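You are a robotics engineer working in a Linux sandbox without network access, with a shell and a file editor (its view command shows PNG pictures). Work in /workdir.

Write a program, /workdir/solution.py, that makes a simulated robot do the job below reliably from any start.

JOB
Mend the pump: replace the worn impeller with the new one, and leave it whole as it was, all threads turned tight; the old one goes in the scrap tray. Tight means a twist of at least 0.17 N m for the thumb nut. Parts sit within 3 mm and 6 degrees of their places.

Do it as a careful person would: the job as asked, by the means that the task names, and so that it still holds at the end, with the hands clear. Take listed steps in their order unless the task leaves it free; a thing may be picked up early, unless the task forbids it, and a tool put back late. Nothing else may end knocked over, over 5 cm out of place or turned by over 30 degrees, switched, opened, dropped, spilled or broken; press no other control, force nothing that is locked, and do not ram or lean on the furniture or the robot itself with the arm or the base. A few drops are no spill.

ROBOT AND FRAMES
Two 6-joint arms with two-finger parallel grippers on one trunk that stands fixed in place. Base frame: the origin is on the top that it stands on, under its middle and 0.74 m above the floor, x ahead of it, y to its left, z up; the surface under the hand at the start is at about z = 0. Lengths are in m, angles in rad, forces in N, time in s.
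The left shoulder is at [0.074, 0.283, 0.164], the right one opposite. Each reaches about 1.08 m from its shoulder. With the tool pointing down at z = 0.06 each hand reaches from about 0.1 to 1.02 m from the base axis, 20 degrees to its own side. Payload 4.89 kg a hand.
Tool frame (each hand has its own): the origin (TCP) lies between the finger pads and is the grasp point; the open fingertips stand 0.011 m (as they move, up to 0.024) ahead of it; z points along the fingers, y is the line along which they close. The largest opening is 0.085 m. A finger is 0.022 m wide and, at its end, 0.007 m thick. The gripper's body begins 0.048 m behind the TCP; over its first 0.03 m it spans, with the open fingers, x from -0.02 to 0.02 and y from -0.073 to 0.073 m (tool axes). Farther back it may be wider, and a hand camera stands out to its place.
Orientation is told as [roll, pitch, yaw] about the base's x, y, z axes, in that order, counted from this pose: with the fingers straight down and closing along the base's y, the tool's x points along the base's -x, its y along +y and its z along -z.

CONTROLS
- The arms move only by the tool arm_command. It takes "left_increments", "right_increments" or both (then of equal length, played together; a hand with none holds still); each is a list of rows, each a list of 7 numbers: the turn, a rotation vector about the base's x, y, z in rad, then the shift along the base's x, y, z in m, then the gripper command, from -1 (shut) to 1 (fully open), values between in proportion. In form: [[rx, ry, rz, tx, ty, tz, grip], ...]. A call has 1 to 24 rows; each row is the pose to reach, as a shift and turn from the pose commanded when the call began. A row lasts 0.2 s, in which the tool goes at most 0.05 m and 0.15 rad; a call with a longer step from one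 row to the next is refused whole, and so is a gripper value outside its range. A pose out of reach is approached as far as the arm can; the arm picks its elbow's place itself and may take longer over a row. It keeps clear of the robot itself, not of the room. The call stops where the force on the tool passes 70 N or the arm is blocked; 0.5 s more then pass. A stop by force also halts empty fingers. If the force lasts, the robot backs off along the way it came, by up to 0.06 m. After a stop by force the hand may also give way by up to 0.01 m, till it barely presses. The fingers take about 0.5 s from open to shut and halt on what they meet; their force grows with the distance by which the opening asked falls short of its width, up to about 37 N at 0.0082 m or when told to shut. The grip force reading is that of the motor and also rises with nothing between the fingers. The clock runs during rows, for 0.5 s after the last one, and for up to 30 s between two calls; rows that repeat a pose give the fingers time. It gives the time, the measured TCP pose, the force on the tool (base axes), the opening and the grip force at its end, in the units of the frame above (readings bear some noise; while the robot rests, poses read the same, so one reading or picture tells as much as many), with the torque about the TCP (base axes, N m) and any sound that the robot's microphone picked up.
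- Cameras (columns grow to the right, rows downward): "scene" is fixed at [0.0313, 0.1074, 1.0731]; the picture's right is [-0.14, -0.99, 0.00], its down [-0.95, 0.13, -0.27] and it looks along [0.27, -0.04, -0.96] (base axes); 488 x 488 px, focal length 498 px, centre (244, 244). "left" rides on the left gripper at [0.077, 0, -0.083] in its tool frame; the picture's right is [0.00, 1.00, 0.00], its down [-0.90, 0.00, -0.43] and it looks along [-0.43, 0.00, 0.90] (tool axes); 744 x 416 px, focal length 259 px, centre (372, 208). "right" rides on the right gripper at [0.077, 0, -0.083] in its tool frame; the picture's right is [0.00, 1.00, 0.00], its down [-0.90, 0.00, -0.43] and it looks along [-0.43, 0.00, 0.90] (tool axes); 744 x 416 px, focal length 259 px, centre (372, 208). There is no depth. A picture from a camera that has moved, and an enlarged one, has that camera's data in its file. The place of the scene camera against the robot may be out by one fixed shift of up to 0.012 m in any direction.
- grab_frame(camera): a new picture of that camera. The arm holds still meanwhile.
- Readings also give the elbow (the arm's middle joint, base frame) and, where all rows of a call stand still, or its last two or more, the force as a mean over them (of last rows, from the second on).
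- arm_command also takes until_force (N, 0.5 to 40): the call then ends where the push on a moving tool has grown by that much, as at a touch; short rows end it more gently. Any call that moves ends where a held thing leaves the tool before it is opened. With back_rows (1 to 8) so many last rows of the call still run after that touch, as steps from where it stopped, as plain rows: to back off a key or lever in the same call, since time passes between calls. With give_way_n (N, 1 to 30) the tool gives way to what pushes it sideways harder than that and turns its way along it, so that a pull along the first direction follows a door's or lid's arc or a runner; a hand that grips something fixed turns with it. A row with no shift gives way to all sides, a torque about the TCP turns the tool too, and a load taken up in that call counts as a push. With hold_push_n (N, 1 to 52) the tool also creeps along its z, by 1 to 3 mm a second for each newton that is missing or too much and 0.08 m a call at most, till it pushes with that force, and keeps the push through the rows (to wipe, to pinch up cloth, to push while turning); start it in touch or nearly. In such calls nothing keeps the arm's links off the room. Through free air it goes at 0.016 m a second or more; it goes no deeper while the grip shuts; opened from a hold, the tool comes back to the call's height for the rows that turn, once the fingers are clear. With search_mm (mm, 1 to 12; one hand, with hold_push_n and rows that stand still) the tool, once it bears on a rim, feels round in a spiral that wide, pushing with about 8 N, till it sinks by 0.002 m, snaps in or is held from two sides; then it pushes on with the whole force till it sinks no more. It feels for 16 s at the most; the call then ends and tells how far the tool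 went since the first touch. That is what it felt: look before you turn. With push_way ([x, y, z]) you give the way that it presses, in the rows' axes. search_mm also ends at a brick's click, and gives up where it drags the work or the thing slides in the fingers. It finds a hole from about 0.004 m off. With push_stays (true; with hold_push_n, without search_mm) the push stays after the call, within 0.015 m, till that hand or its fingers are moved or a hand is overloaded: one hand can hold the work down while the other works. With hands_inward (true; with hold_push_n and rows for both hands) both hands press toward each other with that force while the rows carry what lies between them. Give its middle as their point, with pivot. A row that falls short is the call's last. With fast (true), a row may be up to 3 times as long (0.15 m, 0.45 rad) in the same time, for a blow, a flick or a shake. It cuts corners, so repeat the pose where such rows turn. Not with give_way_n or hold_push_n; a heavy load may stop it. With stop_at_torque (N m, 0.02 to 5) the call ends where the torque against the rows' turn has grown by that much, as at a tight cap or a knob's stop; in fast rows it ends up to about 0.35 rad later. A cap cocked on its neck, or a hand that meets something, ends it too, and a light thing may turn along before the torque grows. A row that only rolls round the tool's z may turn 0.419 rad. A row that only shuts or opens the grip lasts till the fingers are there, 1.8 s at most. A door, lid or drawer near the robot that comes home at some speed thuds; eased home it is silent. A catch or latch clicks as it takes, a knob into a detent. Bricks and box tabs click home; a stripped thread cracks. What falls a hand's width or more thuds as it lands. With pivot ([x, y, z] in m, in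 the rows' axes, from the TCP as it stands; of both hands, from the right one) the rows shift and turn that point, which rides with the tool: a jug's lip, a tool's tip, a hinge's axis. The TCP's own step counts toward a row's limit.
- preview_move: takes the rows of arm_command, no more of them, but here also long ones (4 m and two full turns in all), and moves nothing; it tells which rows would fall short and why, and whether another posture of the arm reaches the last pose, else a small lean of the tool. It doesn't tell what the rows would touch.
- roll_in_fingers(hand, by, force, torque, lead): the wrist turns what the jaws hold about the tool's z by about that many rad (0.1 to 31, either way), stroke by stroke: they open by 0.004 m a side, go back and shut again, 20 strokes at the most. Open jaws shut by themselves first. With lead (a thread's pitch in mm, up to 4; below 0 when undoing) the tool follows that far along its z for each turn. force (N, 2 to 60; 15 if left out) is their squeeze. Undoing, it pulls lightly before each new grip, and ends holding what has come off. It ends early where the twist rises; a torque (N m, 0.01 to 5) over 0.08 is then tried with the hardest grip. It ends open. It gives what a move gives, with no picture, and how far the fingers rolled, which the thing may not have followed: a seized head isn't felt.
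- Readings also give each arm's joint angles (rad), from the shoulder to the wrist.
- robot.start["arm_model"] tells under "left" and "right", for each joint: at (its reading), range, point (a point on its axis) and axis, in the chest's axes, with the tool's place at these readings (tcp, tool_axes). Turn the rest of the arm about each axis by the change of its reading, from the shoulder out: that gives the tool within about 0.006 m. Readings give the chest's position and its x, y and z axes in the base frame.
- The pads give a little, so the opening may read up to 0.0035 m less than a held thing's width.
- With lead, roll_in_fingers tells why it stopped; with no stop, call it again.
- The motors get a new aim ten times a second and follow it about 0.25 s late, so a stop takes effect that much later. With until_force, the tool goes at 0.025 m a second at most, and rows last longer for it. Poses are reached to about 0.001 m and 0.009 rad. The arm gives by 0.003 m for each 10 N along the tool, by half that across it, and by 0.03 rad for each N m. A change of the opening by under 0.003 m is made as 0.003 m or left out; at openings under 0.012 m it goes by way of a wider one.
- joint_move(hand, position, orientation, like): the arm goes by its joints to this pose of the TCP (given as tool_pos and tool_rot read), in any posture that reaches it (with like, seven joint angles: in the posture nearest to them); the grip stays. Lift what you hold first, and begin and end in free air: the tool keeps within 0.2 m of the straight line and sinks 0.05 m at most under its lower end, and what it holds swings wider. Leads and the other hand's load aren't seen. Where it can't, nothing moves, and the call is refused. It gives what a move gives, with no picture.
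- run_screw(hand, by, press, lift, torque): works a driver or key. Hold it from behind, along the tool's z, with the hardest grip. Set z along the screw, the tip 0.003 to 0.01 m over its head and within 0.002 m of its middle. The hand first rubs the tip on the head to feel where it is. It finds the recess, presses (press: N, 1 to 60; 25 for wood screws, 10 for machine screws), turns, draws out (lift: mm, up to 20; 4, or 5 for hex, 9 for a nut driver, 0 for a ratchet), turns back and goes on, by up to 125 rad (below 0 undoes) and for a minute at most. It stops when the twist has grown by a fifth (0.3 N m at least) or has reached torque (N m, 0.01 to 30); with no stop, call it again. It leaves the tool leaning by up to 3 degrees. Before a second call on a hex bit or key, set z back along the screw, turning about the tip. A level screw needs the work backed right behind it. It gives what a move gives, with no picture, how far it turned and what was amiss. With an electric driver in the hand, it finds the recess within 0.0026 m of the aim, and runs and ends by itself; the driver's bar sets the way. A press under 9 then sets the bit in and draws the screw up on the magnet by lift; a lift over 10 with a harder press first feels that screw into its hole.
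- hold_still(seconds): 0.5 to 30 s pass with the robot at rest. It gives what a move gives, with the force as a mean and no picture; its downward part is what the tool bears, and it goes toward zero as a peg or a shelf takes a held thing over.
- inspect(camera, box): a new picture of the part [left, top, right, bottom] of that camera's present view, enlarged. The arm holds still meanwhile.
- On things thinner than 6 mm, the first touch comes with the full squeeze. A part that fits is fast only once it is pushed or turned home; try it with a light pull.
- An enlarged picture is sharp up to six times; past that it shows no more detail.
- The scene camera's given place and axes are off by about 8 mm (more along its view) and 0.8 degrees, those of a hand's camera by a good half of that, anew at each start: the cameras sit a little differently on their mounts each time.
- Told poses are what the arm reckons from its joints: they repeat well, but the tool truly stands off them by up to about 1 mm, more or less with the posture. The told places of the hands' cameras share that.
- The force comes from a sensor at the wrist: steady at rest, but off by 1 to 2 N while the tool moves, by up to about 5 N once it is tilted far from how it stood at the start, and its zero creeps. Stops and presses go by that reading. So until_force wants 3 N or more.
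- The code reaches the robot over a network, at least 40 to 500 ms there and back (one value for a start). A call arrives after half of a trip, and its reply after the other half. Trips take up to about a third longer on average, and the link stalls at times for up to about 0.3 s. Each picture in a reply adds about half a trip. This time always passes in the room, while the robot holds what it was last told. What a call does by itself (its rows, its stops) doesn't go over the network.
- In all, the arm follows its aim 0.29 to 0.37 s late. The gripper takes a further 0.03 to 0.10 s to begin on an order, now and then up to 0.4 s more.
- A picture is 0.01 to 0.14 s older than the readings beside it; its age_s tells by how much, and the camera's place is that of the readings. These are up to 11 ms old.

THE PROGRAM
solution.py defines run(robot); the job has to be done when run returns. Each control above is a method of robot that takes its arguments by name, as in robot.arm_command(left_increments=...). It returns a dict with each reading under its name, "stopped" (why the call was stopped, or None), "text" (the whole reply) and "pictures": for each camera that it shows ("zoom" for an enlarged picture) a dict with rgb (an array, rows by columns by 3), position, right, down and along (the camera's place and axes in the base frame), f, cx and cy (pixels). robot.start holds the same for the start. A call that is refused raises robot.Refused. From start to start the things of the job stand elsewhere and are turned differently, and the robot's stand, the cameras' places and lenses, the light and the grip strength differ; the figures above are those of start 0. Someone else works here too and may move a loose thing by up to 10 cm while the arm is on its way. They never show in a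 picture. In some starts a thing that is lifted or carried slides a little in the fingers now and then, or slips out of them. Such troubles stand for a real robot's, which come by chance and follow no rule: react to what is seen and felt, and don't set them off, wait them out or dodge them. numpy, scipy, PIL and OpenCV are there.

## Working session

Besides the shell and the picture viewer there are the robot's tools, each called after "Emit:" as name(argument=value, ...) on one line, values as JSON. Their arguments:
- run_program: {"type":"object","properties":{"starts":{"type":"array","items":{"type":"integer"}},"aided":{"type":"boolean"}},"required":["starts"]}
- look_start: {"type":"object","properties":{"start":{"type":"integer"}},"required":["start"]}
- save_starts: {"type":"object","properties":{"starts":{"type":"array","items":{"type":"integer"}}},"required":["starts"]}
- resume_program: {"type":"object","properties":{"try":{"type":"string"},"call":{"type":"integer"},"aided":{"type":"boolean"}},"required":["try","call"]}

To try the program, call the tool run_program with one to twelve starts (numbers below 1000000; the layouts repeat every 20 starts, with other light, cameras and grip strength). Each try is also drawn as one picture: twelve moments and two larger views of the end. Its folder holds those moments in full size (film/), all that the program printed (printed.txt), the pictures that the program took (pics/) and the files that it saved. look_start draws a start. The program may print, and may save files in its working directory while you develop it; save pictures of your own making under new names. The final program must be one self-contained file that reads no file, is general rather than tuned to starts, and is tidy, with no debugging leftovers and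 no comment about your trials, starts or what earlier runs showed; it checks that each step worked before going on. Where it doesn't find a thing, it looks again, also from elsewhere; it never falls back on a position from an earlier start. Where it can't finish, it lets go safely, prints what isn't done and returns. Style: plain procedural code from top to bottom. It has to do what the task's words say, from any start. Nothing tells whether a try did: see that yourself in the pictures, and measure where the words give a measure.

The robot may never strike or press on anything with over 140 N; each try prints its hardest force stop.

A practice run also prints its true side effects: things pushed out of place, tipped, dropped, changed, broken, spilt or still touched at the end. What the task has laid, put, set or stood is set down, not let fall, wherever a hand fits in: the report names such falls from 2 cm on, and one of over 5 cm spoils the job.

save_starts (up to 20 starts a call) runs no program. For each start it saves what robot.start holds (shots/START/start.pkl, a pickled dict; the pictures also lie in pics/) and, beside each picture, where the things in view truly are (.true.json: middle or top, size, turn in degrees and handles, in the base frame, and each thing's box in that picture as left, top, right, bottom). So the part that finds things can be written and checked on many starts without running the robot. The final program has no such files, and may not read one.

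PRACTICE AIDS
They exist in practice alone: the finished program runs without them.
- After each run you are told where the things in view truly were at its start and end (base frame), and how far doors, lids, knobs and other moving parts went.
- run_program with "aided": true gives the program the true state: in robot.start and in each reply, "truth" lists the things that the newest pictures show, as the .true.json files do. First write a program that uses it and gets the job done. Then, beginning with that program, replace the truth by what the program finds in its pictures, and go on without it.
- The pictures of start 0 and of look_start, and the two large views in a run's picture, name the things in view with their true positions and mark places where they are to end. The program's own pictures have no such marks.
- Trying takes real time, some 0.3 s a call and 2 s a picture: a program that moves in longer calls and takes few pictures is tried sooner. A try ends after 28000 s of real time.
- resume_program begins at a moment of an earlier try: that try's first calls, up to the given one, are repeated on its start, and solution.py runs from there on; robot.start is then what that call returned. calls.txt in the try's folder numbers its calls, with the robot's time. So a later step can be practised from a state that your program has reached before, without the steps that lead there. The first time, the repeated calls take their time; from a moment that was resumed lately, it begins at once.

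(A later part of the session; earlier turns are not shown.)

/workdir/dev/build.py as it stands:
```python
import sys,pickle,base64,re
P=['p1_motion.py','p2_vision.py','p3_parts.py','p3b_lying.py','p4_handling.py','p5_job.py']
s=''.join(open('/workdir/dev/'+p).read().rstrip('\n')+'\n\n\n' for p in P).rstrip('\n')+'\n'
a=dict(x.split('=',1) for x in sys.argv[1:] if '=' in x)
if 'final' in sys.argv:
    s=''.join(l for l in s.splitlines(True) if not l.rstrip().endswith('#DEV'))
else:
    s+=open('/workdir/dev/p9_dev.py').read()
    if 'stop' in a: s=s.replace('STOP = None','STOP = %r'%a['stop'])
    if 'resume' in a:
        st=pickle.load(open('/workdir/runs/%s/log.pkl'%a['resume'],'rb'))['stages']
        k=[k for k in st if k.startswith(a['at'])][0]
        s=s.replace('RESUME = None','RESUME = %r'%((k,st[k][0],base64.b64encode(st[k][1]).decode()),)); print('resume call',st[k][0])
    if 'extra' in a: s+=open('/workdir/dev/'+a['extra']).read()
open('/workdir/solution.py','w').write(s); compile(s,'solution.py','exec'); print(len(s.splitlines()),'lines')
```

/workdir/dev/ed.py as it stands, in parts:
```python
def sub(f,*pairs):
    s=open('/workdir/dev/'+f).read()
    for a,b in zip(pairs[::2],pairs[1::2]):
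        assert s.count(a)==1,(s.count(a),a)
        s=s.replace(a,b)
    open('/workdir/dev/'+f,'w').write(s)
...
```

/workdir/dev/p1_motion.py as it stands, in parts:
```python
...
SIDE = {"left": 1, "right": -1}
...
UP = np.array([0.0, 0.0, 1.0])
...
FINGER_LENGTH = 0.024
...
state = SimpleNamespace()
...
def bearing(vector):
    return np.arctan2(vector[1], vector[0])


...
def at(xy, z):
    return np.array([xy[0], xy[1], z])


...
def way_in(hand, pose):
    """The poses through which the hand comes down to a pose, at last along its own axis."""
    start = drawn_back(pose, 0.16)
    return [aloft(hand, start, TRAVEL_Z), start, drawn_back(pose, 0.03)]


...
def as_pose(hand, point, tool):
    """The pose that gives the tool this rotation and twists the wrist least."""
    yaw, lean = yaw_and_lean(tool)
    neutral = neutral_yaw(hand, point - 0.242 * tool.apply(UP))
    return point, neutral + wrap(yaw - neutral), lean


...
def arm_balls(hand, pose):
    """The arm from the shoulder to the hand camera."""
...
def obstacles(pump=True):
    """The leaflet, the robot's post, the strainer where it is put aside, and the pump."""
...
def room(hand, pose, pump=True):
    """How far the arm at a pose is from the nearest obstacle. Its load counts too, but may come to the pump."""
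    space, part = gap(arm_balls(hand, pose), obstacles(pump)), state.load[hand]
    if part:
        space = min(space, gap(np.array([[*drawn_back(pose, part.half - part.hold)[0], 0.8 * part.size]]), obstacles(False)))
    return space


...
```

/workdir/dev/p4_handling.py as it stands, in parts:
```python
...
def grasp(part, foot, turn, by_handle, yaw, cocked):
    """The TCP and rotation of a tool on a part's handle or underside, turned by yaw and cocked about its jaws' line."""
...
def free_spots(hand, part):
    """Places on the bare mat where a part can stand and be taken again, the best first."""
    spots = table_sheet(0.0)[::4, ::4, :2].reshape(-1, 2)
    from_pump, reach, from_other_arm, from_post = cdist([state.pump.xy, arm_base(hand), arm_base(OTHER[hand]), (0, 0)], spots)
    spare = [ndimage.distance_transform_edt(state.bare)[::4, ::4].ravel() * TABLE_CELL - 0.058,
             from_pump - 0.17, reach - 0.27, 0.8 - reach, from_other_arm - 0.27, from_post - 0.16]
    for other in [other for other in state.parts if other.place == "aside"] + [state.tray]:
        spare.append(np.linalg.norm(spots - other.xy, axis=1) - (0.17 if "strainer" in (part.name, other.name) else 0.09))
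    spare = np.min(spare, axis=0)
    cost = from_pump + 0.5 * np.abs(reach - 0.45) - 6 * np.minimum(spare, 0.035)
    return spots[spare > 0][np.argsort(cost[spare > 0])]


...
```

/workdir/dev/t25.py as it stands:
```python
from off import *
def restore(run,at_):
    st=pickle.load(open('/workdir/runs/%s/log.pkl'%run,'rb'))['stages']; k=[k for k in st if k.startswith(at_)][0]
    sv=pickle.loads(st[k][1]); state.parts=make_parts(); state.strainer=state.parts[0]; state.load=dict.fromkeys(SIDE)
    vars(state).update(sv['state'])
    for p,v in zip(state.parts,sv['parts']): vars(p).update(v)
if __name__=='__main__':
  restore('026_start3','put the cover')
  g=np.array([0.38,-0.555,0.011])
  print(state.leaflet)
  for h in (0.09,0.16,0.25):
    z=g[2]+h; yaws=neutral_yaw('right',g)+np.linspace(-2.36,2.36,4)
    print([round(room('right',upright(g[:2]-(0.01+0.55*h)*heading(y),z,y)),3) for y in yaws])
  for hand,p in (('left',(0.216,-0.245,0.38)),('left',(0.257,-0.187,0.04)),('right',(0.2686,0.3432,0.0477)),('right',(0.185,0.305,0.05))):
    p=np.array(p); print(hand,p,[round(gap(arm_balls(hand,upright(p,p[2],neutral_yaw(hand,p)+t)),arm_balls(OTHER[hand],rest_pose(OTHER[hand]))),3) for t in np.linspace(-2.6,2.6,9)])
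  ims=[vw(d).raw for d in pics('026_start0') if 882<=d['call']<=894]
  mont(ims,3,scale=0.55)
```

```bash
cd /workdir/dev; cat > t31.py <<'E'
from t25 import *
restore('027_start55','undo the first'); nut=state.parts[1]; nut.xy=np.array((0.245,0.036)); print(state.strainer.xy,state.leaflet)
out=bearing(nut.xy-state.pump.xy)
for c in (20,-20,33,-33):
  for dy in (-0.5,0,0.5):
    yaw=out+dy+(np.pi if c<0 else 0)
    point,tool=grasp(nut,at(nut.xy,0.003+FINGER_LENGTH-nut.hold),Rotation.identity(),True,yaw,np.radians(c))
    for hand in SIDE:
        pose=as_pose(hand,point,tool); B=arm_balls(hand,pose); O=obstacles()
        G=cdist(B[:,:3],O[:,:3])-B[:,3:]-O[:,3]; i,j=np.unravel_index(G.argmin(),G.shape)
        print(c,dy,hand,tool.apply(UP).round(2),[round(room(hand,w),3) for w in [pose,*way_in(hand,pose)]],i,len(B),O[j].round(2),'low',(B[:,2]-B[:,3]).min().round(3))
E
python3 t31.py
```

```text
[ 0.36001711 -0.01958317] [[ 0.46875661  0.28877959  0.        ]
 [ 0.47371245 -0.13119117  0.        ]
 [ 0.62524571  0.29062623  0.265     ]
 [ 0.63020156 -0.12934453  0.265     ]
 [ 0.66174317  0.29105692  0.        ]
 [ 0.66669902 -0.12891384  0.        ]]
20 -0.5 left [-0.25  0.23 -0.94] [np.float64(-0.051), np.float64(0.201), np.float64(0.091), np.float64(-0.027)] 40 41 [0.17 0.05 0.12 0.06] low 0.051
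20 -0.5 right [-0.25  0.23 -0.94] [np.float64(-0.051), np.float64(0.201), np.float64(0.091), np.float64(-0.027)] 40 41 [0.17 0.05 0.12 0.06] low 0.051
20 0 left [-0.33  0.08 -0.94] [np.float64(-0.049), np.float64(0.211), np.float64(0.101), np.float64(-0.024)] 39 41 [0.17 0.05 0.12 0.06] low 0.051
20 0 right [-0.33  0.08 -0.94] [np.float64(-0.049), np.float64(0.212), np.float64(0.101), np.float64(-0.024)] 39 41 [0.17 0.05 0.12 0.06] low 0.051
20 0.5 left [-0.33 -0.09 -0.94] [np.float64(-0.051), np.float64(0.195), np.float64(0.091), np.float64(-0.027)] 39 41 [0.17 0.05 0.12 0.06] low 0.051
20 0.5 right [-0.33 -0.09 -0.94] [np.float64(-0.051), np.float64(0.189), np.float64(0.091), np.float64(-0.027)] 39 41 [0.17 0.05 0.12 0.06] low 0.051
-20 -0.5 left [-0.25  0.23 -0.94] [np.float64(-0.028), np.float64(0.207), np.float64(0.091), np.float64(-0.002)] 40 41 [ 0.36 -0.02  0.03  0.06] low 0.051
-20 -0.5 right [-0.25  0.23 -0.94] [np.float64(-0.028), np.float64(0.234), np.float64(0.091), np.float64(-0.002)] 40 41 [ 0.36 -0.02  0.03  0.06] low 0.051
-20 0 left [-0.33  0.08 -0.94] [np.float64(-0.031), np.float64(0.211), np.float64(0.101), np.float64(-0.005)] 39 41 [ 0.36 -0.02  0.03  0.06] low 0.051
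-20 0 right [-0.33  0.08 -0.94] [np.float64(-0.031), np.float64(0.225), np.float64(0.101), np.float64(-0.005)] 39 41 [ 0.36 -0.02  0.03  0.06] low 0.051
-20 0.5 left [-0.33 -0.09 -0.94] [np.float64(-0.0), np.float64(0.195), np.float64(0.091), np.float64(0.013)] 39 41 [ 0.36 -0.02  0.03  0.06] low 0.051
-20 0.5 right [-0.33 -0.09 -0.94] [np.float64(-0.0), np.float64(0.189), np.float64(0.091), np.float64(0.013)] 39 41 [ 0.36 -0.02  0.03  0.06] low 0.051
33 -0.5 left [-0.4   0.37 -0.84] [np.float64(-0.024), np.float64(0.152), np.float64(0.09), np.float64(0.002)] 40 41 [0.17 0.05 0.12 0.06] low 0.045
33 -0.5 right [-0.4   0.37 -0.84] [np.float64(-0.024), np.float64(0.224), np.float64(0.09), np.float64(0.002)] 40 41 [0.17 0.05 0.12 0.06] low 0.045
33 0 left [-0.53  0.13 -0.84] [np.float64(-0.018), np.float64(0.185), np.float64(0.09), np.float64(0.007)] 39 41 [0.17 0.05 0.12 0.06] low 0.045
33 0 right [-0.53  0.13 -0.84] [np.float64(-0.018), np.float64(0.2), np.float64(0.09), np.float64(0.007)] 39 41 [0.17 0.05 0.12 0.06] low 0.045
33 0.5 left [-0.53 -0.14 -0.84] [np.float64(-0.024), np.float64(0.181), np.float64(0.099), np.float64(0.002)] 39 41 [0.17 0.05 0.12 0.06] low 0.045
33 0.5 right [-0.53 -0.14 -0.84] [np.float64(-0.024), np.float64(0.16), np.float64(0.099), np.float64(0.002)] 39 41 [0.17 0.05 0.12 0.06] low 0.045
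-33 -0.5 left [-0.4   0.37 -0.84] [np.float64(-0.051), np.float64(0.152), np.float64(0.09), np.float64(-0.025)] 40 41 [ 0.36 -0.02  0.03  0.06] low 0.03
-33 -0.5 right [-0.4   0.37 -0.84] [np.float64(-0.051), np.float64(0.224), np.float64(0.09), np.float64(-0.025)] 40 41 [ 0.36 -0.02  0.03  0.06] low 0.03
-33 0 left [-0.53  0.13 -0.84] [np.float64(-0.057), np.float64(0.185), np.float64(0.072), np.float64(-0.03)] 39 41 [ 0.36 -0.02  0.03  0.06] low 0.03
-33 0 right [-0.53  0.13 -0.84] [np.float64(-0.057), np.float64(0.187), np.float64(0.072), np.float64(-0.03)] 39 41 [ 0.36 -0.02  0.03  0.06] low 0.03
-33 0.5 left [-0.53 -0.14 -0.84] [np.float64(-0.01), np.float64(0.181), np.float64(0.072), np.float64(0.007)] 39 41 [ 0.36 -0.02  0.03  0.06] low 0.03
-33 0.5 right [-0.53 -0.14 -0.84] [np.float64(-0.01), np.float64(0.16), np.float64(0.072), np.float64(0.007)] 39 41 [ 0.36 -0.02  0.03  0.06] low 0.03
```

```bash
cd /workdir/dev; python3 - <<'E'
from ed import *
sub('p4_handling.py','from_pump - 0.17, reach','from_pump - 0.145 - part.size, reach')
E
cat > t32.py <<'E'
from t25 import *
for run in sorted(glob.glob('/workdir/runs/02[567]_start*')):
    run=os.path.basename(run)
    try: restore(run,'measure the pump')
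    except Exception: continue
    s=state.strainer; was=s.xy; s.place='hand'
    print(run,state.pump.xy.round(2),was.round(2),[(len(F),F[0].round(2)) for F in (free_spots(h,s) for h in SIDE)])
E
python3 t32.py; python3 build.py
```

```text
025_start0 [0.21 0.06] [0.38 0.16] [(197, array([ 0.44, -0.12])), (219, array([ 0.44, -0.12]))]
025_start1 [ 0.21 -0.  ] [0.34 0.16] [(172, array([0.38, 0.16])), (97, array([ 0.5 , -0.32]))]
025_start10 [0.2  0.05] [0.36 0.16] [(82, array([0.4 , 0.14])), (156, array([ 0.5 , -0.24]))]
025_start11 [ 0.19 -0.09] [0.36 0.16] [(163, array([0.36, 0.16])), (211, array([ 0.42, -0.08]))]
025_start15 [0.17 0.05] [ 0.36 -0.02] [(115, array([0.38, 0.16])), (148, array([ 0.38, -0.04]))]
025_start16 [0.32 0.02] [0.16 0.14] [(135, array([0.52, 0.38])), (140, array([ 0.46, -0.28]))]
025_start19 [0.28 0.07] [ 0.18 -0.1 ] [(155, array([ 0.16, -0.14])), (130, array([ 0.16, -0.14]))]
025_start2 [0.14 0.09] [0.36 0.08] [(106, array([0.38, 0.  ])), (193, array([0.38, 0.  ]))]
025_start3 [ 0.58 -0.11] [0.7  0.06] [(188, array([0.3 , 0.18])), (287, array([ 0.76, -0.3 ]))]
025_start4 [0.2  0.08] [ 0.38 -0.  ] [(138, array([ 0.12, -0.14])), (151, array([ 0.4 , -0.04]))]
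025_start7 [0.19 0.02] [0.38 0.1 ] [(158, array([0.4 , 0.12])), (164, array([ 0.4 , -0.08]))]
025_start8 [ 0.69 -0.04] [ 0.48 -0.08] [(255, array([0.46, 0.02])), (206, array([ 0.46, -0.1 ]))]
026_start0 [0.21 0.06] [0.38 0.16] [(197, array([ 0.44, -0.12])), (219, array([ 0.44, -0.12]))]
026_start10 [0.2  0.05] [0.36 0.16] [(81, array([0.4 , 0.14])), (156, array([ 0.5 , -0.24]))]
026_start12 [0.18 0.01] [0.36 0.1 ] [(153, array([0.38, 0.12])), (145, array([0.38, 0.12]))]
026_start14 [0.25 0.08] [0.5  0.42] [(134, array([0.5 , 0.42])), (157, array([ 0.44, -0.22]))]
026_start17 [0.18 0.03] [ 0.38 -0.02] [(210, array([0.4, 0.1])), (136, array([ 0.4 , -0.06]))]
026_start18 [0.18 0.09] [ 0.14 -0.12] [(112, array([0.4 , 0.18])), (172, array([ 0.12, -0.14]))]
026_start19 [0.28 0.07] [ 0.18 -0.1 ] [(154, array([ 0.16, -0.14])), (130, array([ 0.16, -0.14]))]
026_start2 [0.14 0.09] [0.36 0.08] [(105, array([0.38, 0.  ])), (193, array([0.38, 0.  ]))]
026_start3 [ 0.58 -0.11] [0.7  0.06] [(188, array([0.3 , 0.18])), (287, array([ 0.76, -0.3 ]))]
026_start4 [0.2  0.08] [ 0.38 -0.  ] [(133, array([ 0.12, -0.14])), (151, array([ 0.4 , -0.04]))]
026_start5 [0.33 0.04] [ 0.18 -0.08] [(94, array([ 0.14, -0.12])), (182, array([ 0.52, -0.2 ]))]
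026_start9 [ 0.66 -0.06] [ 0.48 -0.14] [(160, array([0.68, 0.3 ])), (288, array([ 0.76, -0.3 ]))]
027_start0 [0.21 0.06] [0.38 0.16] [(191, array([ 0.42, -0.08])), (213, array([ 0.46, -0.14]))]
027_start3 [ 0.58 -0.11] [0.7  0.06] [(199, array([0.3 , 0.18])), (291, array([ 0.76, -0.3 ]))]
027_start41 [ 0.21 -0.  ] [0.48 0.36] [(153, array([0.48, 0.32])), (106, array([ 0.5 , -0.34]))]
027_start45 [0.33 0.04] [0.14 0.12] [(92, array([ 0.14, -0.12])), (127, array([ 0.52, -0.26]))]
027_start46 [0.33 0.06] [0.14 0.12] [(150, array([0.5 , 0.42])), (156, array([ 0.5 , -0.24]))]
027_start47 [0.19 0.02] [0.38 0.1 ] [(185, array([0.4 , 0.12])), (185, array([ 0.5 , -0.22]))]
027_start48 [ 0.69 -0.04] [ 0.48 -0.08] [(258, array([0.46, 0.02])), (204, array([ 0.46, -0.1 ]))]
027_start49 [ 0.66 -0.06] [0.68 0.3 ] [(174, array([0.68, 0.3 ])), (296, array([ 0.76, -0.3 ]))]
027_start51 [ 0.19 -0.09] [0.36 0.16] [(156, array([0.36, 0.16])), (204, array([ 0.42, -0.08]))]
027_start53 [0.25 0.01] [0.08 0.14] [(119, array([ 0.08, -0.14])), (138, array([ 0.48, -0.36]))]
027_start55 [0.17 0.05] [ 0.36 -0.02] [(121, array([0.4 , 0.12])), (166, array([ 0.38, -0.06]))]
027_start56 [0.32 0.02] [0.16 0.14] [(147, array([0.52, 0.4 ])), (143, array([ 0.48, -0.28]))]
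1922 lines
```

Emit:
run_program(starts=[60,61,63,66,67,68,71,73,75,76,62,69], aided=true)

```text
start 60: the program ran to its end; ended at 1594 s after 1317 calls; force stops 0; side effects: none; picture: runs/031_start60/film.png
truly, at the start (base frame, m): roof cooler pump middle [0.213, 0.062, 0.083], turned -113.0 degrees; new impeller middle [0.296, 0.264, 0.021], turned -8.0 degrees; pump cover middle [0.207, 0.064, 0.159], turned -113.0 degrees; thumb nut middle [0.221, 0.098, 0.167], turned -113.0 degrees; thumb nut middle [0.194, 0.031, 0.167], turned -113.0 degrees; pump strainer middle [0.207, 0.064, 0.167], turned -113.0 degrees; scrap top [0.257, -0.187, 0.004], turned -104.0 degrees; pump leaflet middle [0.577, 0.187, 0.133], turned -91.0 degrees
truly, at the end (base frame, m): roof cooler pump middle [0.214, 0.062, 0.083], turned -113.0 degrees; new impeller middle [0.208, 0.064, 0.149], turned -159.0 degrees; pump cover middle [0.208, 0.064, 0.159], turned -113.0 degrees; thumb nut middle [0.222, 0.098, 0.167], turned 2.0 degrees; thumb nut middle [0.194, 0.032, 0.167], turned -50.0 degrees; pump strainer middle [0.208, 0.065, 0.167], turned -128.0 degrees; worn impeller middle [0.259, -0.193, 0.016], turned 120.0 degrees; scrap top [0.257, -0.187, 0.004], turned -104.0 degrees
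Trouble: the nut slipped out of the fingers.
The pump is mended.
END 1317 1594.4 2152

start 61: the program ran to its end; ended at 1782 s after 1375 calls; force stops 0; side effects: none; picture: runs/031_start61/film.png
truly, at the start (base frame, m): roof cooler pump middle [0.22, -0.002, 0.083], turned -98.0 degrees; new impeller middle [0.177, 0.205, 0.017], turned -149.0 degrees; pump cover middle [0.214, -0.001, 0.159], turned -98.0 degrees; thumb nut middle [0.219, 0.035, 0.167], turned -98.0 degrees; thumb nut middle [0.209, -0.036, 0.167], turned -98.0 degrees; pump strainer middle [0.214, -0.001, 0.167], turned -98.0 degrees; scrap top [0.334, -0.204, 0.004], turned -121.0 degrees; pump leaflet middle [0.559, 0.003, 0.133], turned -84.0 degrees
truly, at the end (base frame, m): roof cooler pump middle [0.221, -0.001, 0.083], turned -97.0 degrees; new impeller middle [0.214, 0.0, 0.149], turned -97.0 degrees; pump cover middle [0.214, -0.001, 0.159], turned -98.0 degrees; thumb nut middle [0.219, 0.036, 0.167], turned 33.0 degrees; thumb nut middle [0.21, -0.036, 0.167], turned -46.0 degrees; pump strainer middle [0.214, 0.0, 0.167], turned -97.0 degrees; worn impeller middle [0.336, -0.198, 0.016], turned -60.0 degrees; scrap top [0.334, -0.204, 0.004], turned -121.0 degrees
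The pump is mended.
END 1375 1782.2 2419

start 63: the program ran to its end; ended at 1942 s after 1345 calls; force stops 0; side effects: none; picture: runs/031_start63/film.png
truly, at the start (base frame, m): roof cooler pump middle [0.578, -0.114, 0.083], turned 170.0 degrees; new impeller middle [0.567, -0.377, 0.021], turned -67.0 degrees; pump cover middle [0.579, -0.107, 0.159], turned 170.0 degrees; thumb nut middle [0.614, -0.113, 0.167], turned 170.0 degrees; thumb nut middle [0.543, -0.101, 0.167], turned 170.0 degrees; pump strainer middle [0.579, -0.107, 0.167], turned 170.0 degrees; scrap top [0.513, 0.175, 0.004], turned 110.0 degrees; scrap tray middle [0.513, 0.175, 0.011], turned 110.0 degrees; pump leaflet middle [0.307, -0.125, 0.133], turned 93.0 degrees; spares board middle [0.572, -0.404, 0.01], turned 109.0 degrees; teapot crown middle [0.75, 0.19, 0.018], turned 95.0 degrees
truly, at the end (base frame, m): roof cooler pump middle [0.576, -0.114, 0.083], turned 169.0 degrees; new impeller middle [0.577, -0.108, 0.149], turned -142.0 degrees; pump cover middle [0.577, -0.108, 0.159], turned 169.0 degrees; thumb nut middle [0.613, -0.114, 0.167], turned -114.0 degrees; thumb nut middle [0.542, -0.101, 0.167], turned 143.0 degrees; pump strainer middle [0.577, -0.108, 0.167], turned -25.0 degrees; worn impeller middle [0.512, 0.178, 0.016], turned -91.0 degrees; scrap top [0.513, 0.175, 0.004], turned 110.0 degrees
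Trouble: the new impeller slipped out of the fingers.
The pump is mended.
END 1345 1941.8 2618

start 66: the program ran to its end; ended at 1811 s after 1204 calls; force stops 0; side effects: none; picture: runs/031_start66/film.png
truly, at the start (base frame, m): roof cooler pump middle [0.336, 0.056, 0.083], turned -132.0 degrees; new impeller middle [0.335, 0.263, 0.021], turned -171.0 degrees; pump cover middle [0.331, 0.06, 0.159], turned -132.0 degrees; thumb nut middle [0.355, 0.087, 0.167], turned -132.0 degrees; thumb nut middle [0.307, 0.034, 0.167], turned -132.0 degrees; pump strainer middle [0.331, 0.06, 0.167], turned -132.0 degrees; scrap top [0.279, -0.224, 0.004], turned -103.0 degrees; pump leaflet middle [0.557, 0.082, 0.133], turned -90.0 degrees; scrap tray middle [0.279, -0.224, 0.011], turned -103.0 degrees
truly, at the end (base frame, m): roof cooler pump middle [0.337, 0.055, 0.083], turned -131.0 degrees; new impeller middle [0.332, 0.06, 0.149], turned 127.0 degrees; pump cover middle [0.333, 0.059, 0.159], turned -131.0 degrees; thumb nut middle [0.356, 0.087, 0.167], turned -31.0 degrees; thumb nut middle [0.308, 0.032, 0.167], turned -46.0 degrees; pump strainer middle [0.332, 0.06, 0.167], turned -131.0 degrees; worn impeller middle [0.278, -0.216, 0.016], turned -90.0 degrees; scrap top [0.279, -0.224, 0.004], turned -103.0 degrees
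The pump is mended.
END 1204 1811.3 2425

start 67: the program ran to its end; ended at 1543 s after 1248 calls; force stops 0; side effects: none; picture: runs/031_start67/film.png
truly, at the start (base frame, m): roof cooler pump middle [0.19, 0.012, 0.083], turned -151.0 degrees; new impeller middle [0.195, 0.192, 0.018], turned -96.0 degrees; pump cover middle [0.187, 0.017, 0.159], turned -151.0 degrees; thumb nut middle [0.219, 0.035, 0.167], turned -151.0 degrees; thumb nut middle [0.156, 0.0, 0.167], turned -151.0 degrees; pump strainer middle [0.187, 0.017, 0.167], turned -151.0 degrees; scrap top [0.291, -0.216, 0.004], turned -77.0 degrees; pump leaflet middle [0.576, 0.099, 0.133], turned -88.0 degrees
truly, at the end (base frame, m): roof cooler pump middle [0.192, 0.012, 0.083], turned -151.0 degrees; new impeller middle [0.189, 0.018, 0.149], turned -113.0 degrees; pump cover middle [0.188, 0.018, 0.159], turned -150.0 degrees; thumb nut middle [0.22, 0.035, 0.167], turned -38.0 degrees; thumb nut middle [0.157, 0.0, 0.167], turned -59.0 degrees; pump strainer middle [0.189, 0.018, 0.167], turned -151.0 degrees; worn impeller middle [0.289, -0.21, 0.016], turned -60.0 degrees; scrap top [0.291, -0.216, 0.004], turned -77.0 degrees
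The pump is mended.
END 1248 1542.9 2228

start 68: the program ran to its end; ended at 2051 s after 1359 calls; force stops 0; side effects: none; picture: runs/031_start68/film.png
truly, at the start (base frame, m): roof cooler pump middle [0.689, -0.036, 0.083], turned 25.0 degrees; new impeller middle [0.523, -0.19, 0.02], turned -61.0 degrees; pump cover middle [0.691, -0.042, 0.159], turned 25.0 degrees; thumb nut middle [0.659, -0.057, 0.167], turned 25.0 degrees; thumb nut middle [0.724, -0.027, 0.167], turned 25.0 degrees; pump strainer middle [0.691, -0.042, 0.167], turned 25.0 degrees; scrap top [0.524, 0.208, 0.004], turned 122.0 degrees; scrap tray middle [0.524, 0.208, 0.011], turned 122.0 degrees; spares board middle [0.553, -0.333, 0.01], turned 96.0 degrees; pump leaflet middle [0.277, 0.01, 0.133], turned 93.0 degrees; teapot crown middle [0.75, 0.29, 0.018], turned 96.0 degrees
truly, at the end (base frame, m): roof cooler pump middle [0.689, -0.035, 0.083], turned 24.0 degrees; new impeller middle [0.692, -0.041, 0.149], turned -35.0 degrees; pump cover middle [0.691, -0.041, 0.159], turned 25.0 degrees; thumb nut middle [0.659, -0.055, 0.167], turned 124.0 degrees; thumb nut middle [0.724, -0.026, 0.167], turned -176.0 degrees; pump strainer middle [0.692, -0.04, 0.167], turned 24.0 degrees; worn impeller middle [0.524, 0.202, 0.016], turned -90.0 degrees; scrap top [0.524, 0.208, 0.004], turned 122.0 degrees
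Trouble: the nut slipped out of the fingers.
Trouble: the nut slipped out of the fingers.
The pump is mended.
END 1359 2051.0 2671

start 71: the program ran to its end; ended at 1559 s after 1260 calls; force stops 0; side effects: none; picture: runs/031_start71/film.png
truly, at the start (base frame, m): roof cooler pump middle [0.18, -0.088, 0.083], turned 83.0 degrees; new impeller middle [-0.104, -0.227, 0.021], turned -150.0 degrees; pump cover middle [0.186, -0.089, 0.159], turned 83.0 degrees; thumb nut middle [0.182, -0.124, 0.167], turned 83.0 degrees; thumb nut middle [0.191, -0.053, 0.167], turned 83.0 degrees; pump strainer middle [0.186, -0.089, 0.167], turned 83.0 degrees; scrap top [0.156, 0.165, 0.004], turned 33.0 degrees; teapot crown middle [0.382, 0.028, 0.018], turned 51.0 degrees
truly, at the end (base frame, m): roof cooler pump middle [0.18, -0.09, 0.083], turned 78.0 degrees; new impeller middle [0.186, -0.091, 0.149], turned 10.0 degrees; pump cover middle [0.186, -0.091, 0.159], turned 77.0 degrees; thumb nut middle [0.178, -0.127, 0.167], turned -15.0 degrees; thumb nut middle [0.194, -0.056, 0.167], turned -6.0 degrees; pump strainer middle [0.186, -0.091, 0.167], turned 78.0 degrees; worn impeller middle [0.154, 0.162, 0.016], turned 60.0 degrees; scrap top [0.156, 0.165, 0.004], turned 33.0 degrees
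The pump is mended.
END 1260 1559.1 2261

start 73: the program ran to its end; ended at 1662 s after 1256 calls; force stops 0; side effects: none; picture: runs/031_start73/film.png
truly, at the start (base frame, m): roof cooler pump middle [0.257, 0.005, 0.083], turned -138.0 degrees; new impeller middle [0.305, 0.23, 0.021], turned 106.0 degrees; pump cover middle [0.253, 0.01, 0.159], turned -138.0 degrees; thumb nut middle [0.28, 0.034, 0.167], turned -138.0 degrees; thumb nut middle [0.226, -0.014, 0.167], turned -138.0 degrees; pump strainer middle [0.253, 0.01, 0.167], turned -138.0 degrees; scrap top [0.392, -0.185, 0.004], turned -76.0 degrees; pump leaflet middle [0.575, 0.151, 0.133], turned -90.0 degrees; scrap tray middle [0.392, -0.185, 0.011], turned -76.0 degrees; spares board middle [0.292, 0.288, 0.01], turned -107.0 degrees
truly, at the end (base frame, m): roof cooler pump middle [0.257, 0.004, 0.083], turned -139.0 degrees; new impeller middle [0.253, 0.009, 0.149], turned 80.0 degrees; pump cover middle [0.254, 0.01, 0.159], turned -139.0 degrees; thumb nut middle [0.28, 0.033, 0.167], turned 163.0 degrees; thumb nut middle [0.226, -0.015, 0.167], turned -47.0 degrees; pump strainer middle [0.253, 0.009, 0.167], turned -139.0 degrees; worn impeller middle [0.389, -0.182, 0.016], turned -60.0 degrees; scrap top [0.392, -0.185, 0.004], turned -76.0 degrees
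The pump is mended.
END 1256 1661.8 2224

start 75: the program ran to its end; ended at 1799 s after 1291 calls; force stops 0; side effects: none; picture: runs/031_start75/film.png
truly, at the start (base frame, m): roof cooler pump middle [0.177, 0.059, 0.083], turned -45.0 degrees; new impeller middle [0.21, 0.294, 0.021], turned -46.0 degrees; pump cover middle [0.173, 0.054, 0.159], turned -45.0 degrees; thumb nut middle [0.147, 0.08, 0.167], turned -45.0 degrees; thumb nut middle [0.198, 0.029, 0.167], turned -45.0 degrees; pump strainer middle [0.173, 0.054, 0.167], turned -45.0 degrees; scrap top [0.312, -0.224, 0.004], turned -119.0 degrees; pump leaflet middle [0.565, 0.079, 0.133], turned -90.0 degrees; spares board middle [0.304, 0.394, 0.01], turned -93.0 degrees; scrap tray middle [0.312, -0.224, 0.011], turned -119.0 degrees
truly, at the end (base frame, m): roof cooler pump middle [0.176, 0.061, 0.083], turned -43.0 degrees; new impeller middle [0.172, 0.056, 0.149], turned -102.0 degrees; pump cover middle [0.172, 0.056, 0.159], turned -42.0 degrees; thumb nut middle [0.146, 0.081, 0.167], turned 77.0 degrees; thumb nut middle [0.198, 0.032, 0.167], turned 5.0 degrees; pump strainer middle [0.172, 0.056, 0.167], turned -43.0 degrees; worn impeller middle [0.312, -0.217, 0.016], turned -89.0 degrees; scrap top [0.312, -0.224, 0.004], turned -119.0 degrees
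The pump is mended.
END 1291 1798.5 2466

start 76: the program ran to its end; ended at 1644 s after 1440 calls; force stops 0; side effects: none; picture: runs/031_start76/film.png
truly, at the start (base frame, m): roof cooler pump middle [0.328, 0.018, 0.083], turned -101.0 degrees; new impeller middle [0.188, 0.295, 0.021], turned -95.0 degrees; pump cover middle [0.322, 0.019, 0.159], turned -101.0 degrees; thumb nut middle [0.328, 0.054, 0.167], turned -101.0 degrees; thumb nut middle [0.315, -0.017, 0.167], turned -101.0 degrees; pump strainer middle [0.322, 0.019, 0.167], turned -101.0 degrees; scrap top [0.282, -0.165, 0.004], turned -72.0 degrees; pump leaflet middle [0.558, 0.041, 0.133], turned -86.0 degrees
truly, at the end (base frame, m): roof cooler pump middle [0.327, 0.019, 0.083], turned -101.0 degrees; new impeller middle [0.321, 0.02, 0.149], turned -19.0 degrees; pump cover middle [0.321, 0.02, 0.159], turned -101.0 degrees; thumb nut middle [0.327, 0.055, 0.167], turned 3.0 degrees; thumb nut middle [0.314, -0.016, 0.167], turned 29.0 degrees; pump strainer middle [0.321, 0.02, 0.167], turned -100.0 degrees; worn impeller middle [0.282, -0.165, 0.016], turned -60.0 degrees; scrap top [0.282, -0.165, 0.004], turned -72.0 degrees
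Trouble: the pump's spout was not found.
The pump is mended.
END 1440 1643.6 2256

start 62: the program ran to its end; ended at 1860 s after 1406 calls; force stops 0; side effects: none; picture: runs/031_start62/film.png
truly, at the start (base frame, m): roof cooler pump middle [0.148, 0.085, 0.083], turned -124.0 degrees; new impeller middle [0.268, 0.343, 0.021], turned 88.0 degrees; pump cover middle [0.142, 0.089, 0.159], turned -124.0 degrees; thumb nut middle [0.163, 0.119, 0.167], turned -124.0 degrees; thumb nut middle [0.122, 0.059, 0.167], turned -124.0 degrees; pump strainer middle [0.142, 0.089, 0.167], turned -124.0 degrees; scrap top [0.348, -0.221, 0.004], turned -89.0 degrees; pump leaflet middle [0.559, 0.145, 0.133], turned -85.0 degrees; scrap tray middle [0.348, -0.221, 0.011], turned -89.0 degrees; spares board middle [0.287, 0.384, 0.01], turned -98.0 degrees
truly, at the end (base frame, m): roof cooler pump middle [0.148, 0.085, 0.083], turned -123.0 degrees; new impeller middle [0.143, 0.089, 0.149], turned 115.0 degrees; pump cover middle [0.142, 0.089, 0.159], turned -124.0 degrees; thumb nut middle [0.162, 0.119, 0.167], turned 9.0 degrees; thumb nut middle [0.123, 0.059, 0.167], turned -49.0 degrees; pump strainer middle [0.143, 0.089, 0.167], turned -124.0 degrees; worn impeller middle [0.349, -0.214, 0.016], turned -90.0 degrees; scrap top [0.348, -0.221, 0.004], turned -89.0 degrees
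Trouble: the pump's spout was not found.
The pump is mended.
END 1406 1860.4 2500

start 69: the program ran to its end; ended at 1707 s after 1259 calls; force stops 0; side effects: none; picture: runs/031_start69/film.png
truly, at the start (base frame, m): roof cooler pump middle [0.654, -0.066, 0.083], turned 140.0 degrees; new impeller middle [0.633, -0.328, 0.021], turned -134.0 degrees; pump cover middle [0.658, -0.061, 0.159], turned 140.0 degrees; thumb nut middle [0.686, -0.085, 0.167], turned 140.0 degrees; thumb nut middle [0.631, -0.038, 0.167], turned 140.0 degrees; pump strainer middle [0.658, -0.061, 0.167], turned 140.0 degrees; scrap top [0.505, 0.17, 0.004], turned 56.0 degrees; scrap tray middle [0.505, 0.17, 0.011], turned 56.0 degrees; teapot crown middle [0.75, 0.19, 0.018], turned 95.0 degrees; spares board middle [0.548, -0.388, 0.01], turned 85.0 degrees; pump leaflet middle [0.284, -0.028, 0.133], turned 90.0 degrees
truly, at the end (base frame, m): roof cooler pump middle [0.655, -0.067, 0.083], turned 141.0 degrees; new impeller middle [0.659, -0.063, 0.149], turned 77.0 degrees; pump cover middle [0.658, -0.062, 0.159], turned 142.0 degrees; thumb nut middle [0.687, -0.085, 0.167], turned 106.0 degrees; thumb nut middle [0.631, -0.04, 0.167], turned -164.0 degrees; pump strainer middle [0.659, -0.062, 0.167], turned 81.0 degrees; worn impeller middle [0.506, 0.175, 0.016], turned -85.0 degrees; scrap top [0.505, 0.17, 0.004], turned 56.0 degrees
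Trouble: the strainer slipped out of the fingers.
The pump is mended.
END 1259 1707.3 2236
```

```bash
cd /workdir/runs; for s in 60 63; do echo "## $s"; grep -E "TRUE pump strainer|HELD strainer|down strainer|plan" 031_start$s/notes.txt | cut -c1-150; sed -n '/===== snap/,$p' 031_start$s/notes.txt | grep -v -E "press|locate" | cut -c1-170; done; for s in 76 62; do echo "## $s"; grep -E "spout|STRAINER_RIM|mount|preview|Trouble:" 031_start$s/notes.txt | head -42| cut -c1-170; done
```

```text
## 60
   8   12.9       TRUE pump strainer (0.207 0.064 0.167) -113 0
  75   85.5 plan left ([0.2701 0.0385 0.1104] 2.749 [ 0.1913  0.4619 -0.    ]) (left right)
 121  147.9 down strainer [ 0.4603 -0.1401  0.0822]
 129  159.4       TRUE pump strainer (0.46 -0.14 0.036) -115 0
1293 1565.8 HELD strainer [ 0.4 -0.3 45.6] tilt 0 yaw 142.4 0.0296
1250 1507.6 ===== snap the strainer on
1265 1526.5 pinpoint [ 0.4597 -0.1395  0.0541] [4.7879 4.8039]
1273 1542.2 grip [ 0.4597 -0.1395  0.0832] 0.0299
1284 1558.0 pinpoint [0.2077 0.0646 0.1801] [-112.4491 -112.3628]
1284 1558.0 pump [0.2077 0.0646] -112.4
1293 1565.8 HELD strainer [ 0.4 -0.3 45.6] tilt 0 yaw 142.4 0.0296
1297 1573.9 lower strainer [0.2074 0.0655 0.2144] (1.6 -0.6 1.3)
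1307 1581.8 HEARD snap
1310 1585.5 try 0.4 -8.5 0.2128
1313 1588.7 ===== clear the hands
The pump is mended.
END 1317 1594.4 2152
## 63
   8   15.9       TRUE pump strainer (0.579 -0.107 0.167) 170 0
  95  127.2 plan left ([ 0.5665 -0.1743  0.1104] 1.396 [ 0.4924 -0.0868  0.    ]) (left right)
 136  192.2 down strainer [0.7397 0.0798 0.0833]
 144  203.1       TRUE pump strainer (0.74 0.08 0.036) 170 0
1226 1762.8       TRUE pump strainer (0.707 0.041 0.036) 169 0
1323 1907.0 HELD strainer [-0.  -0.9 47.4] tilt 0 yaw 160.4 0.0295
1215 1746.6 ===== snap the strainer on
1226 1762.8       TRUE pump strainer (0.707 0.041 0.036) 169 0
1267 1810.6 likely strainer 0.7993 [0.71  0.045 0.038]
1282 1836.0 shape strainer (0.9216 -0.993) [0.7067 0.0403 0.    ] [ 0.0003 -0.0006  1.    ]
1286 1852.3 gather strainer left ([0.7067 0.0403 0.083 ] 0.1523 [ 0. -0.  0.]) True 0
1297 1867.8 grip [0.7072 0.0402 0.0833] 0.0295
1308 1885.8 pinpoint [ 0.5771 -0.1083  0.1794] [168.9705 168.7837]
1308 1885.8 pump [ 0.5771 -0.1083] 168.9
1323 1907.0 HELD strainer [-0.  -0.9 47.4] tilt 0 yaw 160.4 0.0295
1325 1914.0 lower strainer [ 0.5781 -0.1082  0.2158] (-1.6 0 1.5)
1333 1921.9 HEARD snap
1337 1927.9 try 1.3 -5 0.2141
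1340 1931.9 ===== clear the hands
The pump is mended.
END 1345 1941.8 2618
## 76
  36   45.6 locate STRAINER_RIM 0.7602 [0.3208 0.0172 0.185 ]
  51   55.3 locate STRAINER_RIM 0.7138 [0.3208 0.0184 0.185 ]
  51   55.3 locate STRAINER_RIM 0.6505 [0.3206 0.0182 0.185 ]
  51   55.3 locate STRAINER_RIM 0.7048 [0.3222 0.0194 0.185 ]
  51   55.3 locate STRAINER_RIM 0.7213 [0.3208 0.0198 0.185 ]
  51   55.3 mount right 4 0.1404 1.422 [ 0.2572 -0.271   0.9077 -1.4018  5.7857 -2.652 ]
  51   55.3 spout 0.5129 -10.5
  60   76.2 locate STRAINER_RIM 0.7124 [0.3205 0.0159 0.185 ]
  75   86.0 locate STRAINER_RIM 0.644 [0.3233 0.0171 0.185 ]
  75   86.0 locate STRAINER_RIM 0.6321 [0.3235 0.0201 0.185 ]
  75   86.0 locate STRAINER_RIM 0.5987 [0.3197 0.0213 0.185 ]
  75   86.0 locate STRAINER_RIM 0.6463 [0.3197 0.0173 0.185 ]
  75   86.0 mount left 4 0.1215 0.7711 [-0.5651 -1.1858  0.4982 -6.2763 -4.9779  3.6632]
  75   86.0 spout 0.1881 -10
  81   95.1 locate STRAINER_RIM 0.7188 [0.3177 0.0197 0.185 ]
  96  104.9 locate STRAINER_RIM 0.6438 [0.3217 0.0189 0.185 ]
  96  104.9 locate STRAINER_RIM 0.6479 [0.3215 0.0183 0.185 ]
  96  104.9 locate STRAINER_RIM 0.6151 [0.3213 0.0189 0.185 ]
  96  104.9 locate STRAINER_RIM 0.6416 [0.3225 0.0193 0.185 ]
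  96  104.9 mount left 4 0.2464 1.204 [ 0.3882  0.3346  1.7984 -4.6454 -0.6997  2.5346]
  96  104.9 spout 0.02049 -8
 102  113.6 locate STRAINER_RIM 0.6999 [0.3177 0.0163 0.185 ]
 117  123.5 locate STRAINER_RIM 0.6085 [0.3225 0.0187 0.185 ]
 117  123.5 locate STRAINER_RIM 0.5878 [0.3217 0.0189 0.185 ]
 117  123.5 locate STRAINER_RIM 0.6155 [0.3207 0.0191 0.185 ]
 117  123.5 locate STRAINER_RIM 0.6349 [0.3217 0.0181 0.185 ]
 117  123.5 mount left 4 0.1959 0.6107 [-0.0469  0.3549 -1.551   0.9951 -3.8839 -3.9584]
 117  123.5 spout 0.2657 -7.5
    raise Trouble("the pump's spout was not found")
<run_path>.Trouble: the pump's spout was not found
Trouble: the pump's spout was not found.
 127  138.3 locate STRAINER_RIM 0.7498 [0.3217 0.0169 0.185 ]
 142  148.0 locate STRAINER_RIM 0.7023 [0.3219 0.0191 0.185 ]
 142  148.0 locate STRAINER_RIM 0.6484 [0.3205 0.0193 0.185 ]
 142  148.0 locate STRAINER_RIM 0.6925 [0.3213 0.0191 0.185 ]
 142  148.0 locate STRAINER_RIM 0.707 [0.3213 0.0187 0.185 ]
 142  148.0 mount right 4 0.1716 1.067 [ 0.4359 -1.1452 -1.2751  0.6613  4.7851 -1.0585]
 142  148.0 spout 0.5827 -10.5
 151  169.4 locate STRAINER_RIM 0.7156 [0.317  0.0195 0.185 ]
 166  179.1 locate STRAINER_RIM 0.6398 [0.3212 0.0193 0.185 ]
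 166  179.1 locate STRAINER_RIM 0.6465 [0.321  0.0183 0.185 ]
 166  179.1 locate STRAINER_RIM 0.6035 [0.321  0.0189 0.185 ]
## 62
  36   51.5 locate STRAINER_RIM 0.7332 [0.1344 0.0896 0.185 ]
  37   51.5 locate STRAINER_RIM 0.7573 [0.1342 0.0892 0.185 ]
  40   54.8 locate STRAINER_RIM 0.7523 [0.135  0.0896 0.185 ]
  55   66.6 locate STRAINER_RIM 0.7025 [0.1356 0.0902 0.185 ]
  55   66.6 locate STRAINER_RIM 0.736 [0.1418 0.0814 0.185 ]
  55   66.6 locate STRAINER_RIM 0.714 [0.1488 0.0876 0.185 ]
  55   66.6 locate STRAINER_RIM 0.7019 [0.143  0.0972 0.185 ]
  55   66.6 mount right 4 0.3401 1.578 [-3.153   4.9847  0.4612 -3.1753  7.9593  2.4403]
  55   66.6 spout 0.6471 -34
  64   89.5 locate STRAINER_RIM 0.6546 [0.1425 0.0846 0.185 ]
  79  101.3 locate STRAINER_RIM 0.5341 [0.1447 0.0846 0.185 ]
  79  101.3 locate STRAINER_RIM 0.5117 [0.1465 0.0912 0.185 ]
  79  101.3 locate STRAINER_RIM 0.518 [0.1397 0.0928 0.185 ]
  79  101.3 locate STRAINER_RIM 0.5332 [0.1379 0.0856 0.185 ]
  79  101.3 mount left 4 0.1221 0.4973 [-0.3656 -3.1324 -2.2266 -9.3947 -4.0333  1.2859]
  79  101.3 spout 0.2025 -31.5
  85  111.7 locate STRAINER_RIM 0.6949 [0.1395 0.0898 0.185 ]
 100  123.8 locate STRAINER_RIM 0.5986 [0.1421 0.089  0.185 ]
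 100  123.8 locate STRAINER_RIM 0.598 [0.1421 0.0892 0.185 ]
 100  123.8 locate STRAINER_RIM 0.6077 [0.1413 0.0894 0.185 ]
 100  123.8 locate STRAINER_RIM 0.6064 [0.1419 0.089  0.185 ]
 100  123.8 mount left 4 0.09452 0.5213 [ 0.9431 -0.2467 -1.1999 -3.2204  1.2246 -2.0844]
 100  123.8 spout 0.1143 -35.5
 106  134.0 locate STRAINER_RIM 0.7058 [0.1379 0.088  0.185 ]
 121  146.2 locate STRAINER_RIM 0.6331 [0.1417 0.0892 0.185 ]
 121  146.2 locate STRAINER_RIM 0.6309 [0.1419 0.0888 0.185 ]
 121  146.2 locate STRAINER_RIM 0.6386 [0.1415 0.0886 0.185 ]
 121  146.2 locate STRAINER_RIM 0.629 [0.1419 0.0894 0.185 ]
 121  146.2 mount left 4 0.1648 0.6475 [ 0.5257 -0.0453  0.5649 -3.4142  1.2544  3.8764]
 121  146.2 spout 0.2128 -36
    raise Trouble("the pump's spout was not found")
<run_path>.Trouble: the pump's spout was not found
Trouble: the pump's spout was not found.
 131  163.0 locate STRAINER_RIM 0.7549 [0.1431 0.0884 0.185 ]
 146  174.9 locate STRAINER_RIM 0.7088 [0.1429 0.0888 0.185 ]
 146  174.9 locate STRAINER_RIM 0.7374 [0.1429 0.0884 0.185 ]
 146  174.9 locate STRAINER_RIM 0.715 [0.1417 0.0882 0.185 ]
 146  174.9 locate STRAINER_RIM 0.7071 [0.1425 0.0896 0.185 ]
 146  174.9 mount right 4 0.2024 1.818 [ 0.592   0.1148 -1.213  -0.3366  0.1126 -1.8334]
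 146  174.9 spout 0.6602 -34.5
 155  198.2 locate STRAINER_RIM 0.7043 [0.1381 0.0893 0.185 ]
 170  209.9 locate STRAINER_RIM 0.6222 [0.1417 0.0891 0.185 ]
```

```bash
cd /workdir/runs; for d in 031_start*; do echo "## $d"; grep -E "tight |by joints|fetch|STOPPED|HEARD|searched" $d/notes.txt | grep -v "torque grew" | sed -E 's/tight \(.* (\S+ \S+ \S+)\)/tight \1/' | cut -c1-140 | tr '\n' ';' | sed -E 's/ +/ /g'; echo; done
```

```text
## 031_start60
 102 123.5 HEARD pop; 994 1192.4 tight 0.25 0.28 0.32 21.4;1026 1230.7 STOPPED stopped in row 8 (left hand): the held thing left the tool; the commanded pose is now the measured one;1244 1501.6 tight 0.24 0.29 0.28 15;1307 1581.8 HEARD snap;
## 031_start61
 101 133.0 HEARD pop; 981 1264.9 tight 0.28 0.29 0.3 16.6;1295 1680.3 tight 0.26 0.29 0.31 11.9;1365 1769.4 HEARD snap;
## 031_start62
 238 296.1 HEARD pop; 957 1244.2 searched [0.1426 0.0887 0.1788] (3 -1 6.7);1138 1484.7 tight 0.19 0.29 0.33 17.4;1323 1743.9 tight 0.25 0.25 0.31 22.1;1396 1845.8 HEARD snap;
## 031_start63
 118 167.4 HEARD pop; 688 966.1 HEARD thud; 688 966.1 STOPPED stopped in row 6 (right hand): the held thing left the tool; the commanded pose is now the measured one;1002 1428.6 tight 0.26 0.28 0.28 17.7;1209 1739.0 tight 0.23 0.28 0.33 12.4;1333 1921.9 HEARD snap;
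## 031_start66
 102 154.7 HEARD pop; 695 1047.0 searched [0.332 0.0588 0.1761] (-0.5 -5.9 8.9); 930 1405.9 tight 0.26 0.27 0.32 25.3;1126 1691.8 tight 0.25 0.28 0.32 23.5;1194 1796.5 HEARD snap;
## 031_start67
 97 122.3 HEARD pop; 782 960.7 searched [0.1867 0.017 0.1781] (5.4 -4.9 4.5); 969 1191.5 tight 0.26 0.23 0.32 19.2;1174 1450.8 tight 0.26 0.26 0.3 22;1238 1530.9 HEARD snap;
## 031_start68
 76 110.5 HEARD pop; 333 485.1 STOPPED stopped in row 9 (right hand): the held thing left the tool; the commanded pose is now the measured one;1032 1546.3 tight 0.25 0.28 0.31 18.7;1062 1593.5 STOPPED stopped in row 9 (right hand): the held thing left the tool; the commanded pose is now the measured one;1273 1929.5 tight 0.26 0.3 0.29 15.5;1347 2033.5 HEARD snap;
## 031_start69
 99 137.2 HEARD pop; 112 151.4 HEARD thud; 112 151.4 STOPPED stopped in row 24 (left hand): the held thing left the tool; the commanded pose is now the measured one; 988 1341.1 tight 0.26 0.26 0.29 16.2;1179 1598.4 tight 0.26 0.27 0.32 17.2;1248 1691.2 HEARD snap;
## 031_start71
 81 106.0 HEARD pop; 684 826.9 searched [ 0.1849 -0.0897 0.1728] (5.3 -0.7 7.8); 784 969.1 searched [ 0.1859 -0.0897 0.1791] (0.7 1.6 8.2); 967 1195.9 tight 0.25 0.33 0.31 18;1186 1466.8 tight 0.22 0.29 0.34 12.1;1249 1544.0 HEARD snap;
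## 031_start73
 102 138.5 HEARD pop; 985 1298.2 tight 0.25 0.28 0.28 22.4;1179 1555.4 tight 0.27 0.29 0.35 25.5;1246 1648.2 HEARD snap;
## 031_start75
 94 127.8 HEARD pop;1004 1387.9 tight 0.26 0.29 0.3 9.4;1217 1688.4 tight 0.26 0.28 0.29 9.8;1281 1783.9 HEARD snap;
## 031_start76
 230 251.6 HEARD pop;1150 1302.0 tight 0.26 0.28 0.3 13.9;1360 1545.4 tight 0.29 0.26 0.3 16.9;1429 1630.9 HEARD snap;
```

```bash
cd /workdir/runs; grep -E "spout|  pump |pump \[" 031_start60/notes.txt | head -5; sed -n '/plan left/,/===== measure/p' 031_start60/notes.txt | grep -v " pull " | cut -c1-170; for s in 62 66 67 71; do echo "## $s"; grep -B9 -A3 "searched" 031_start$s/notes.txt | grep -v "locate" | cut -c1-170;  done
```

```text
  51   54.8 spout 0.6763 -24
  51   54.8 pump [0.2066 0.0635] -114
  75   85.5 spout 0.3732 -22.5
  75   85.5 pump [0.2079 0.0642] -112.5
 159  185.6 pump [0.2086 0.064 ] -112.7 0.07237
  75   85.5 plan left ([0.2701 0.0385 0.1104] 2.749 [ 0.1913  0.4619 -0.    ]) (left right)
  81   96.1 locate STRAINER_RIM 0.7106 [0.2085 0.0636 0.185 ]
 102  123.5 HEARD pop
 117  142.1 locate BARE_MAT 1 [ 0.4572 -0.1428  0.    ]
 121  147.9 down strainer [ 0.4603 -0.1401  0.0822]
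 123  150.3 ===== measure the pump
## 62
 942 1213.0 pinpoint [0.1425 0.0891 0.1495] [55.1413 54.7442 54.4909]
 942 1213.0 pump [0.1425 0.0891] -125.2
 943 1213.0 cover 0.28 [0.1839 0.148  0.2017] 62.01
 950 1219.3 cover 0.366 [0.1427 0.0891 0.2016] 53.94
 954 1222.0 HELD cover [ 0.7  0.3 20.1] tilt 1 yaw -171.3 0.0277
 956 1225.7 lower cover [0.1425 0.0897 0.1929] (-0.6 -0.9 -1.1)
 957 1244.2 searched [0.1426 0.0887 0.1788] (3 -1 6.7)
 959 1247.3 ===== tighten the second nut
## 66
 679 1006.2 pinpoint [0.3316 0.0591 0.1498] [47.2182 47.3445]
 679 1006.2 pump [0.3316 0.0591] -132.7
 692 1023.6 HELD new impeller [ 0.9  0.2 27.7] tilt 1 yaw -179 0.014
 694 1027.7 lower new impeller [0.3318 0.0585 0.1927] (0.2 -0.8 0)
 695 1047.0 searched [0.332  0.0588 0.1761] (-0.5 -5.9 8.9)
 697 1050.4 ===== put the cover back
 704 1059.2       TRUE new impeller (0.332 0.059 0.149) 128 0
## 67
 764  926.3 pinpoint [0.1866 0.0168 0.1494] [30.5003 30.6072]
 764  926.3 pump [0.1866 0.0168] -149.4
 765  926.3 cover 0.4251 [ 0.224  -0.0475  0.2026] 120.3
 772  934.0 cover 0.3581 [0.1885 0.0175 0.2017] 30.5
 779  939.0 HELD cover [-0.6 -0.7 20.4] tilt 0 yaw -179.5 0.0281
 781  942.4 lower cover [0.1865 0.0174 0.1932] (-0.6 -1.2 -1.3)
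 782  960.7 searched [0.1867 0.017  0.1781] (5.4 -4.9 4.5)
 784  963.5 ===== tighten the second nut
## 71
 665  793.0 pinpoint [ 0.1857 -0.0902  0.1499] [82.948  82.8349]
 665  793.0 pump [ 0.1857 -0.0902] 82.89
 678  802.4 HELD new impeller [-0.3  0.4 23.6] tilt 0 yaw -157.4 0.0128
 683  808.4 lower new impeller [ 0.186  -0.0903  0.1895] (-0.2 0.4 0.3)
 684  826.9 searched [ 0.1849 -0.0897  0.1728] (5.3 -0.7 7.8)
 686  829.7 ===== put the cover back
 695  845.0       TRUE new impeller (0.185 -0.091 0.149) 16 0
--
 765  929.7 pinpoint [ 0.1857 -0.0905  0.1502] [83.569  83.6622]
 765  929.7 pump [ 0.1857 -0.0905] 83.62
 766  929.7 cover 0.371 [ 0.1135 -0.081   0.2028] 163.2
 774  942.8 cover 0.4182 [ 0.1857 -0.0913  0.2028] 83.94
 781  947.5 HELD cover [ 1.   0.3 20.1] tilt 1 yaw -10.7 0.0276
 783  951.0 lower cover [ 0.1857 -0.09    0.1927] (0.9 0.7 -0.3)
 784  969.1 searched [ 0.1859 -0.0897  0.1791] (0.7 1.6 8.2)
 786  971.8 ===== tighten the second nut
 794  983.7       TRUE pump cover (0.186 -0.091 0.159) 76 0
```

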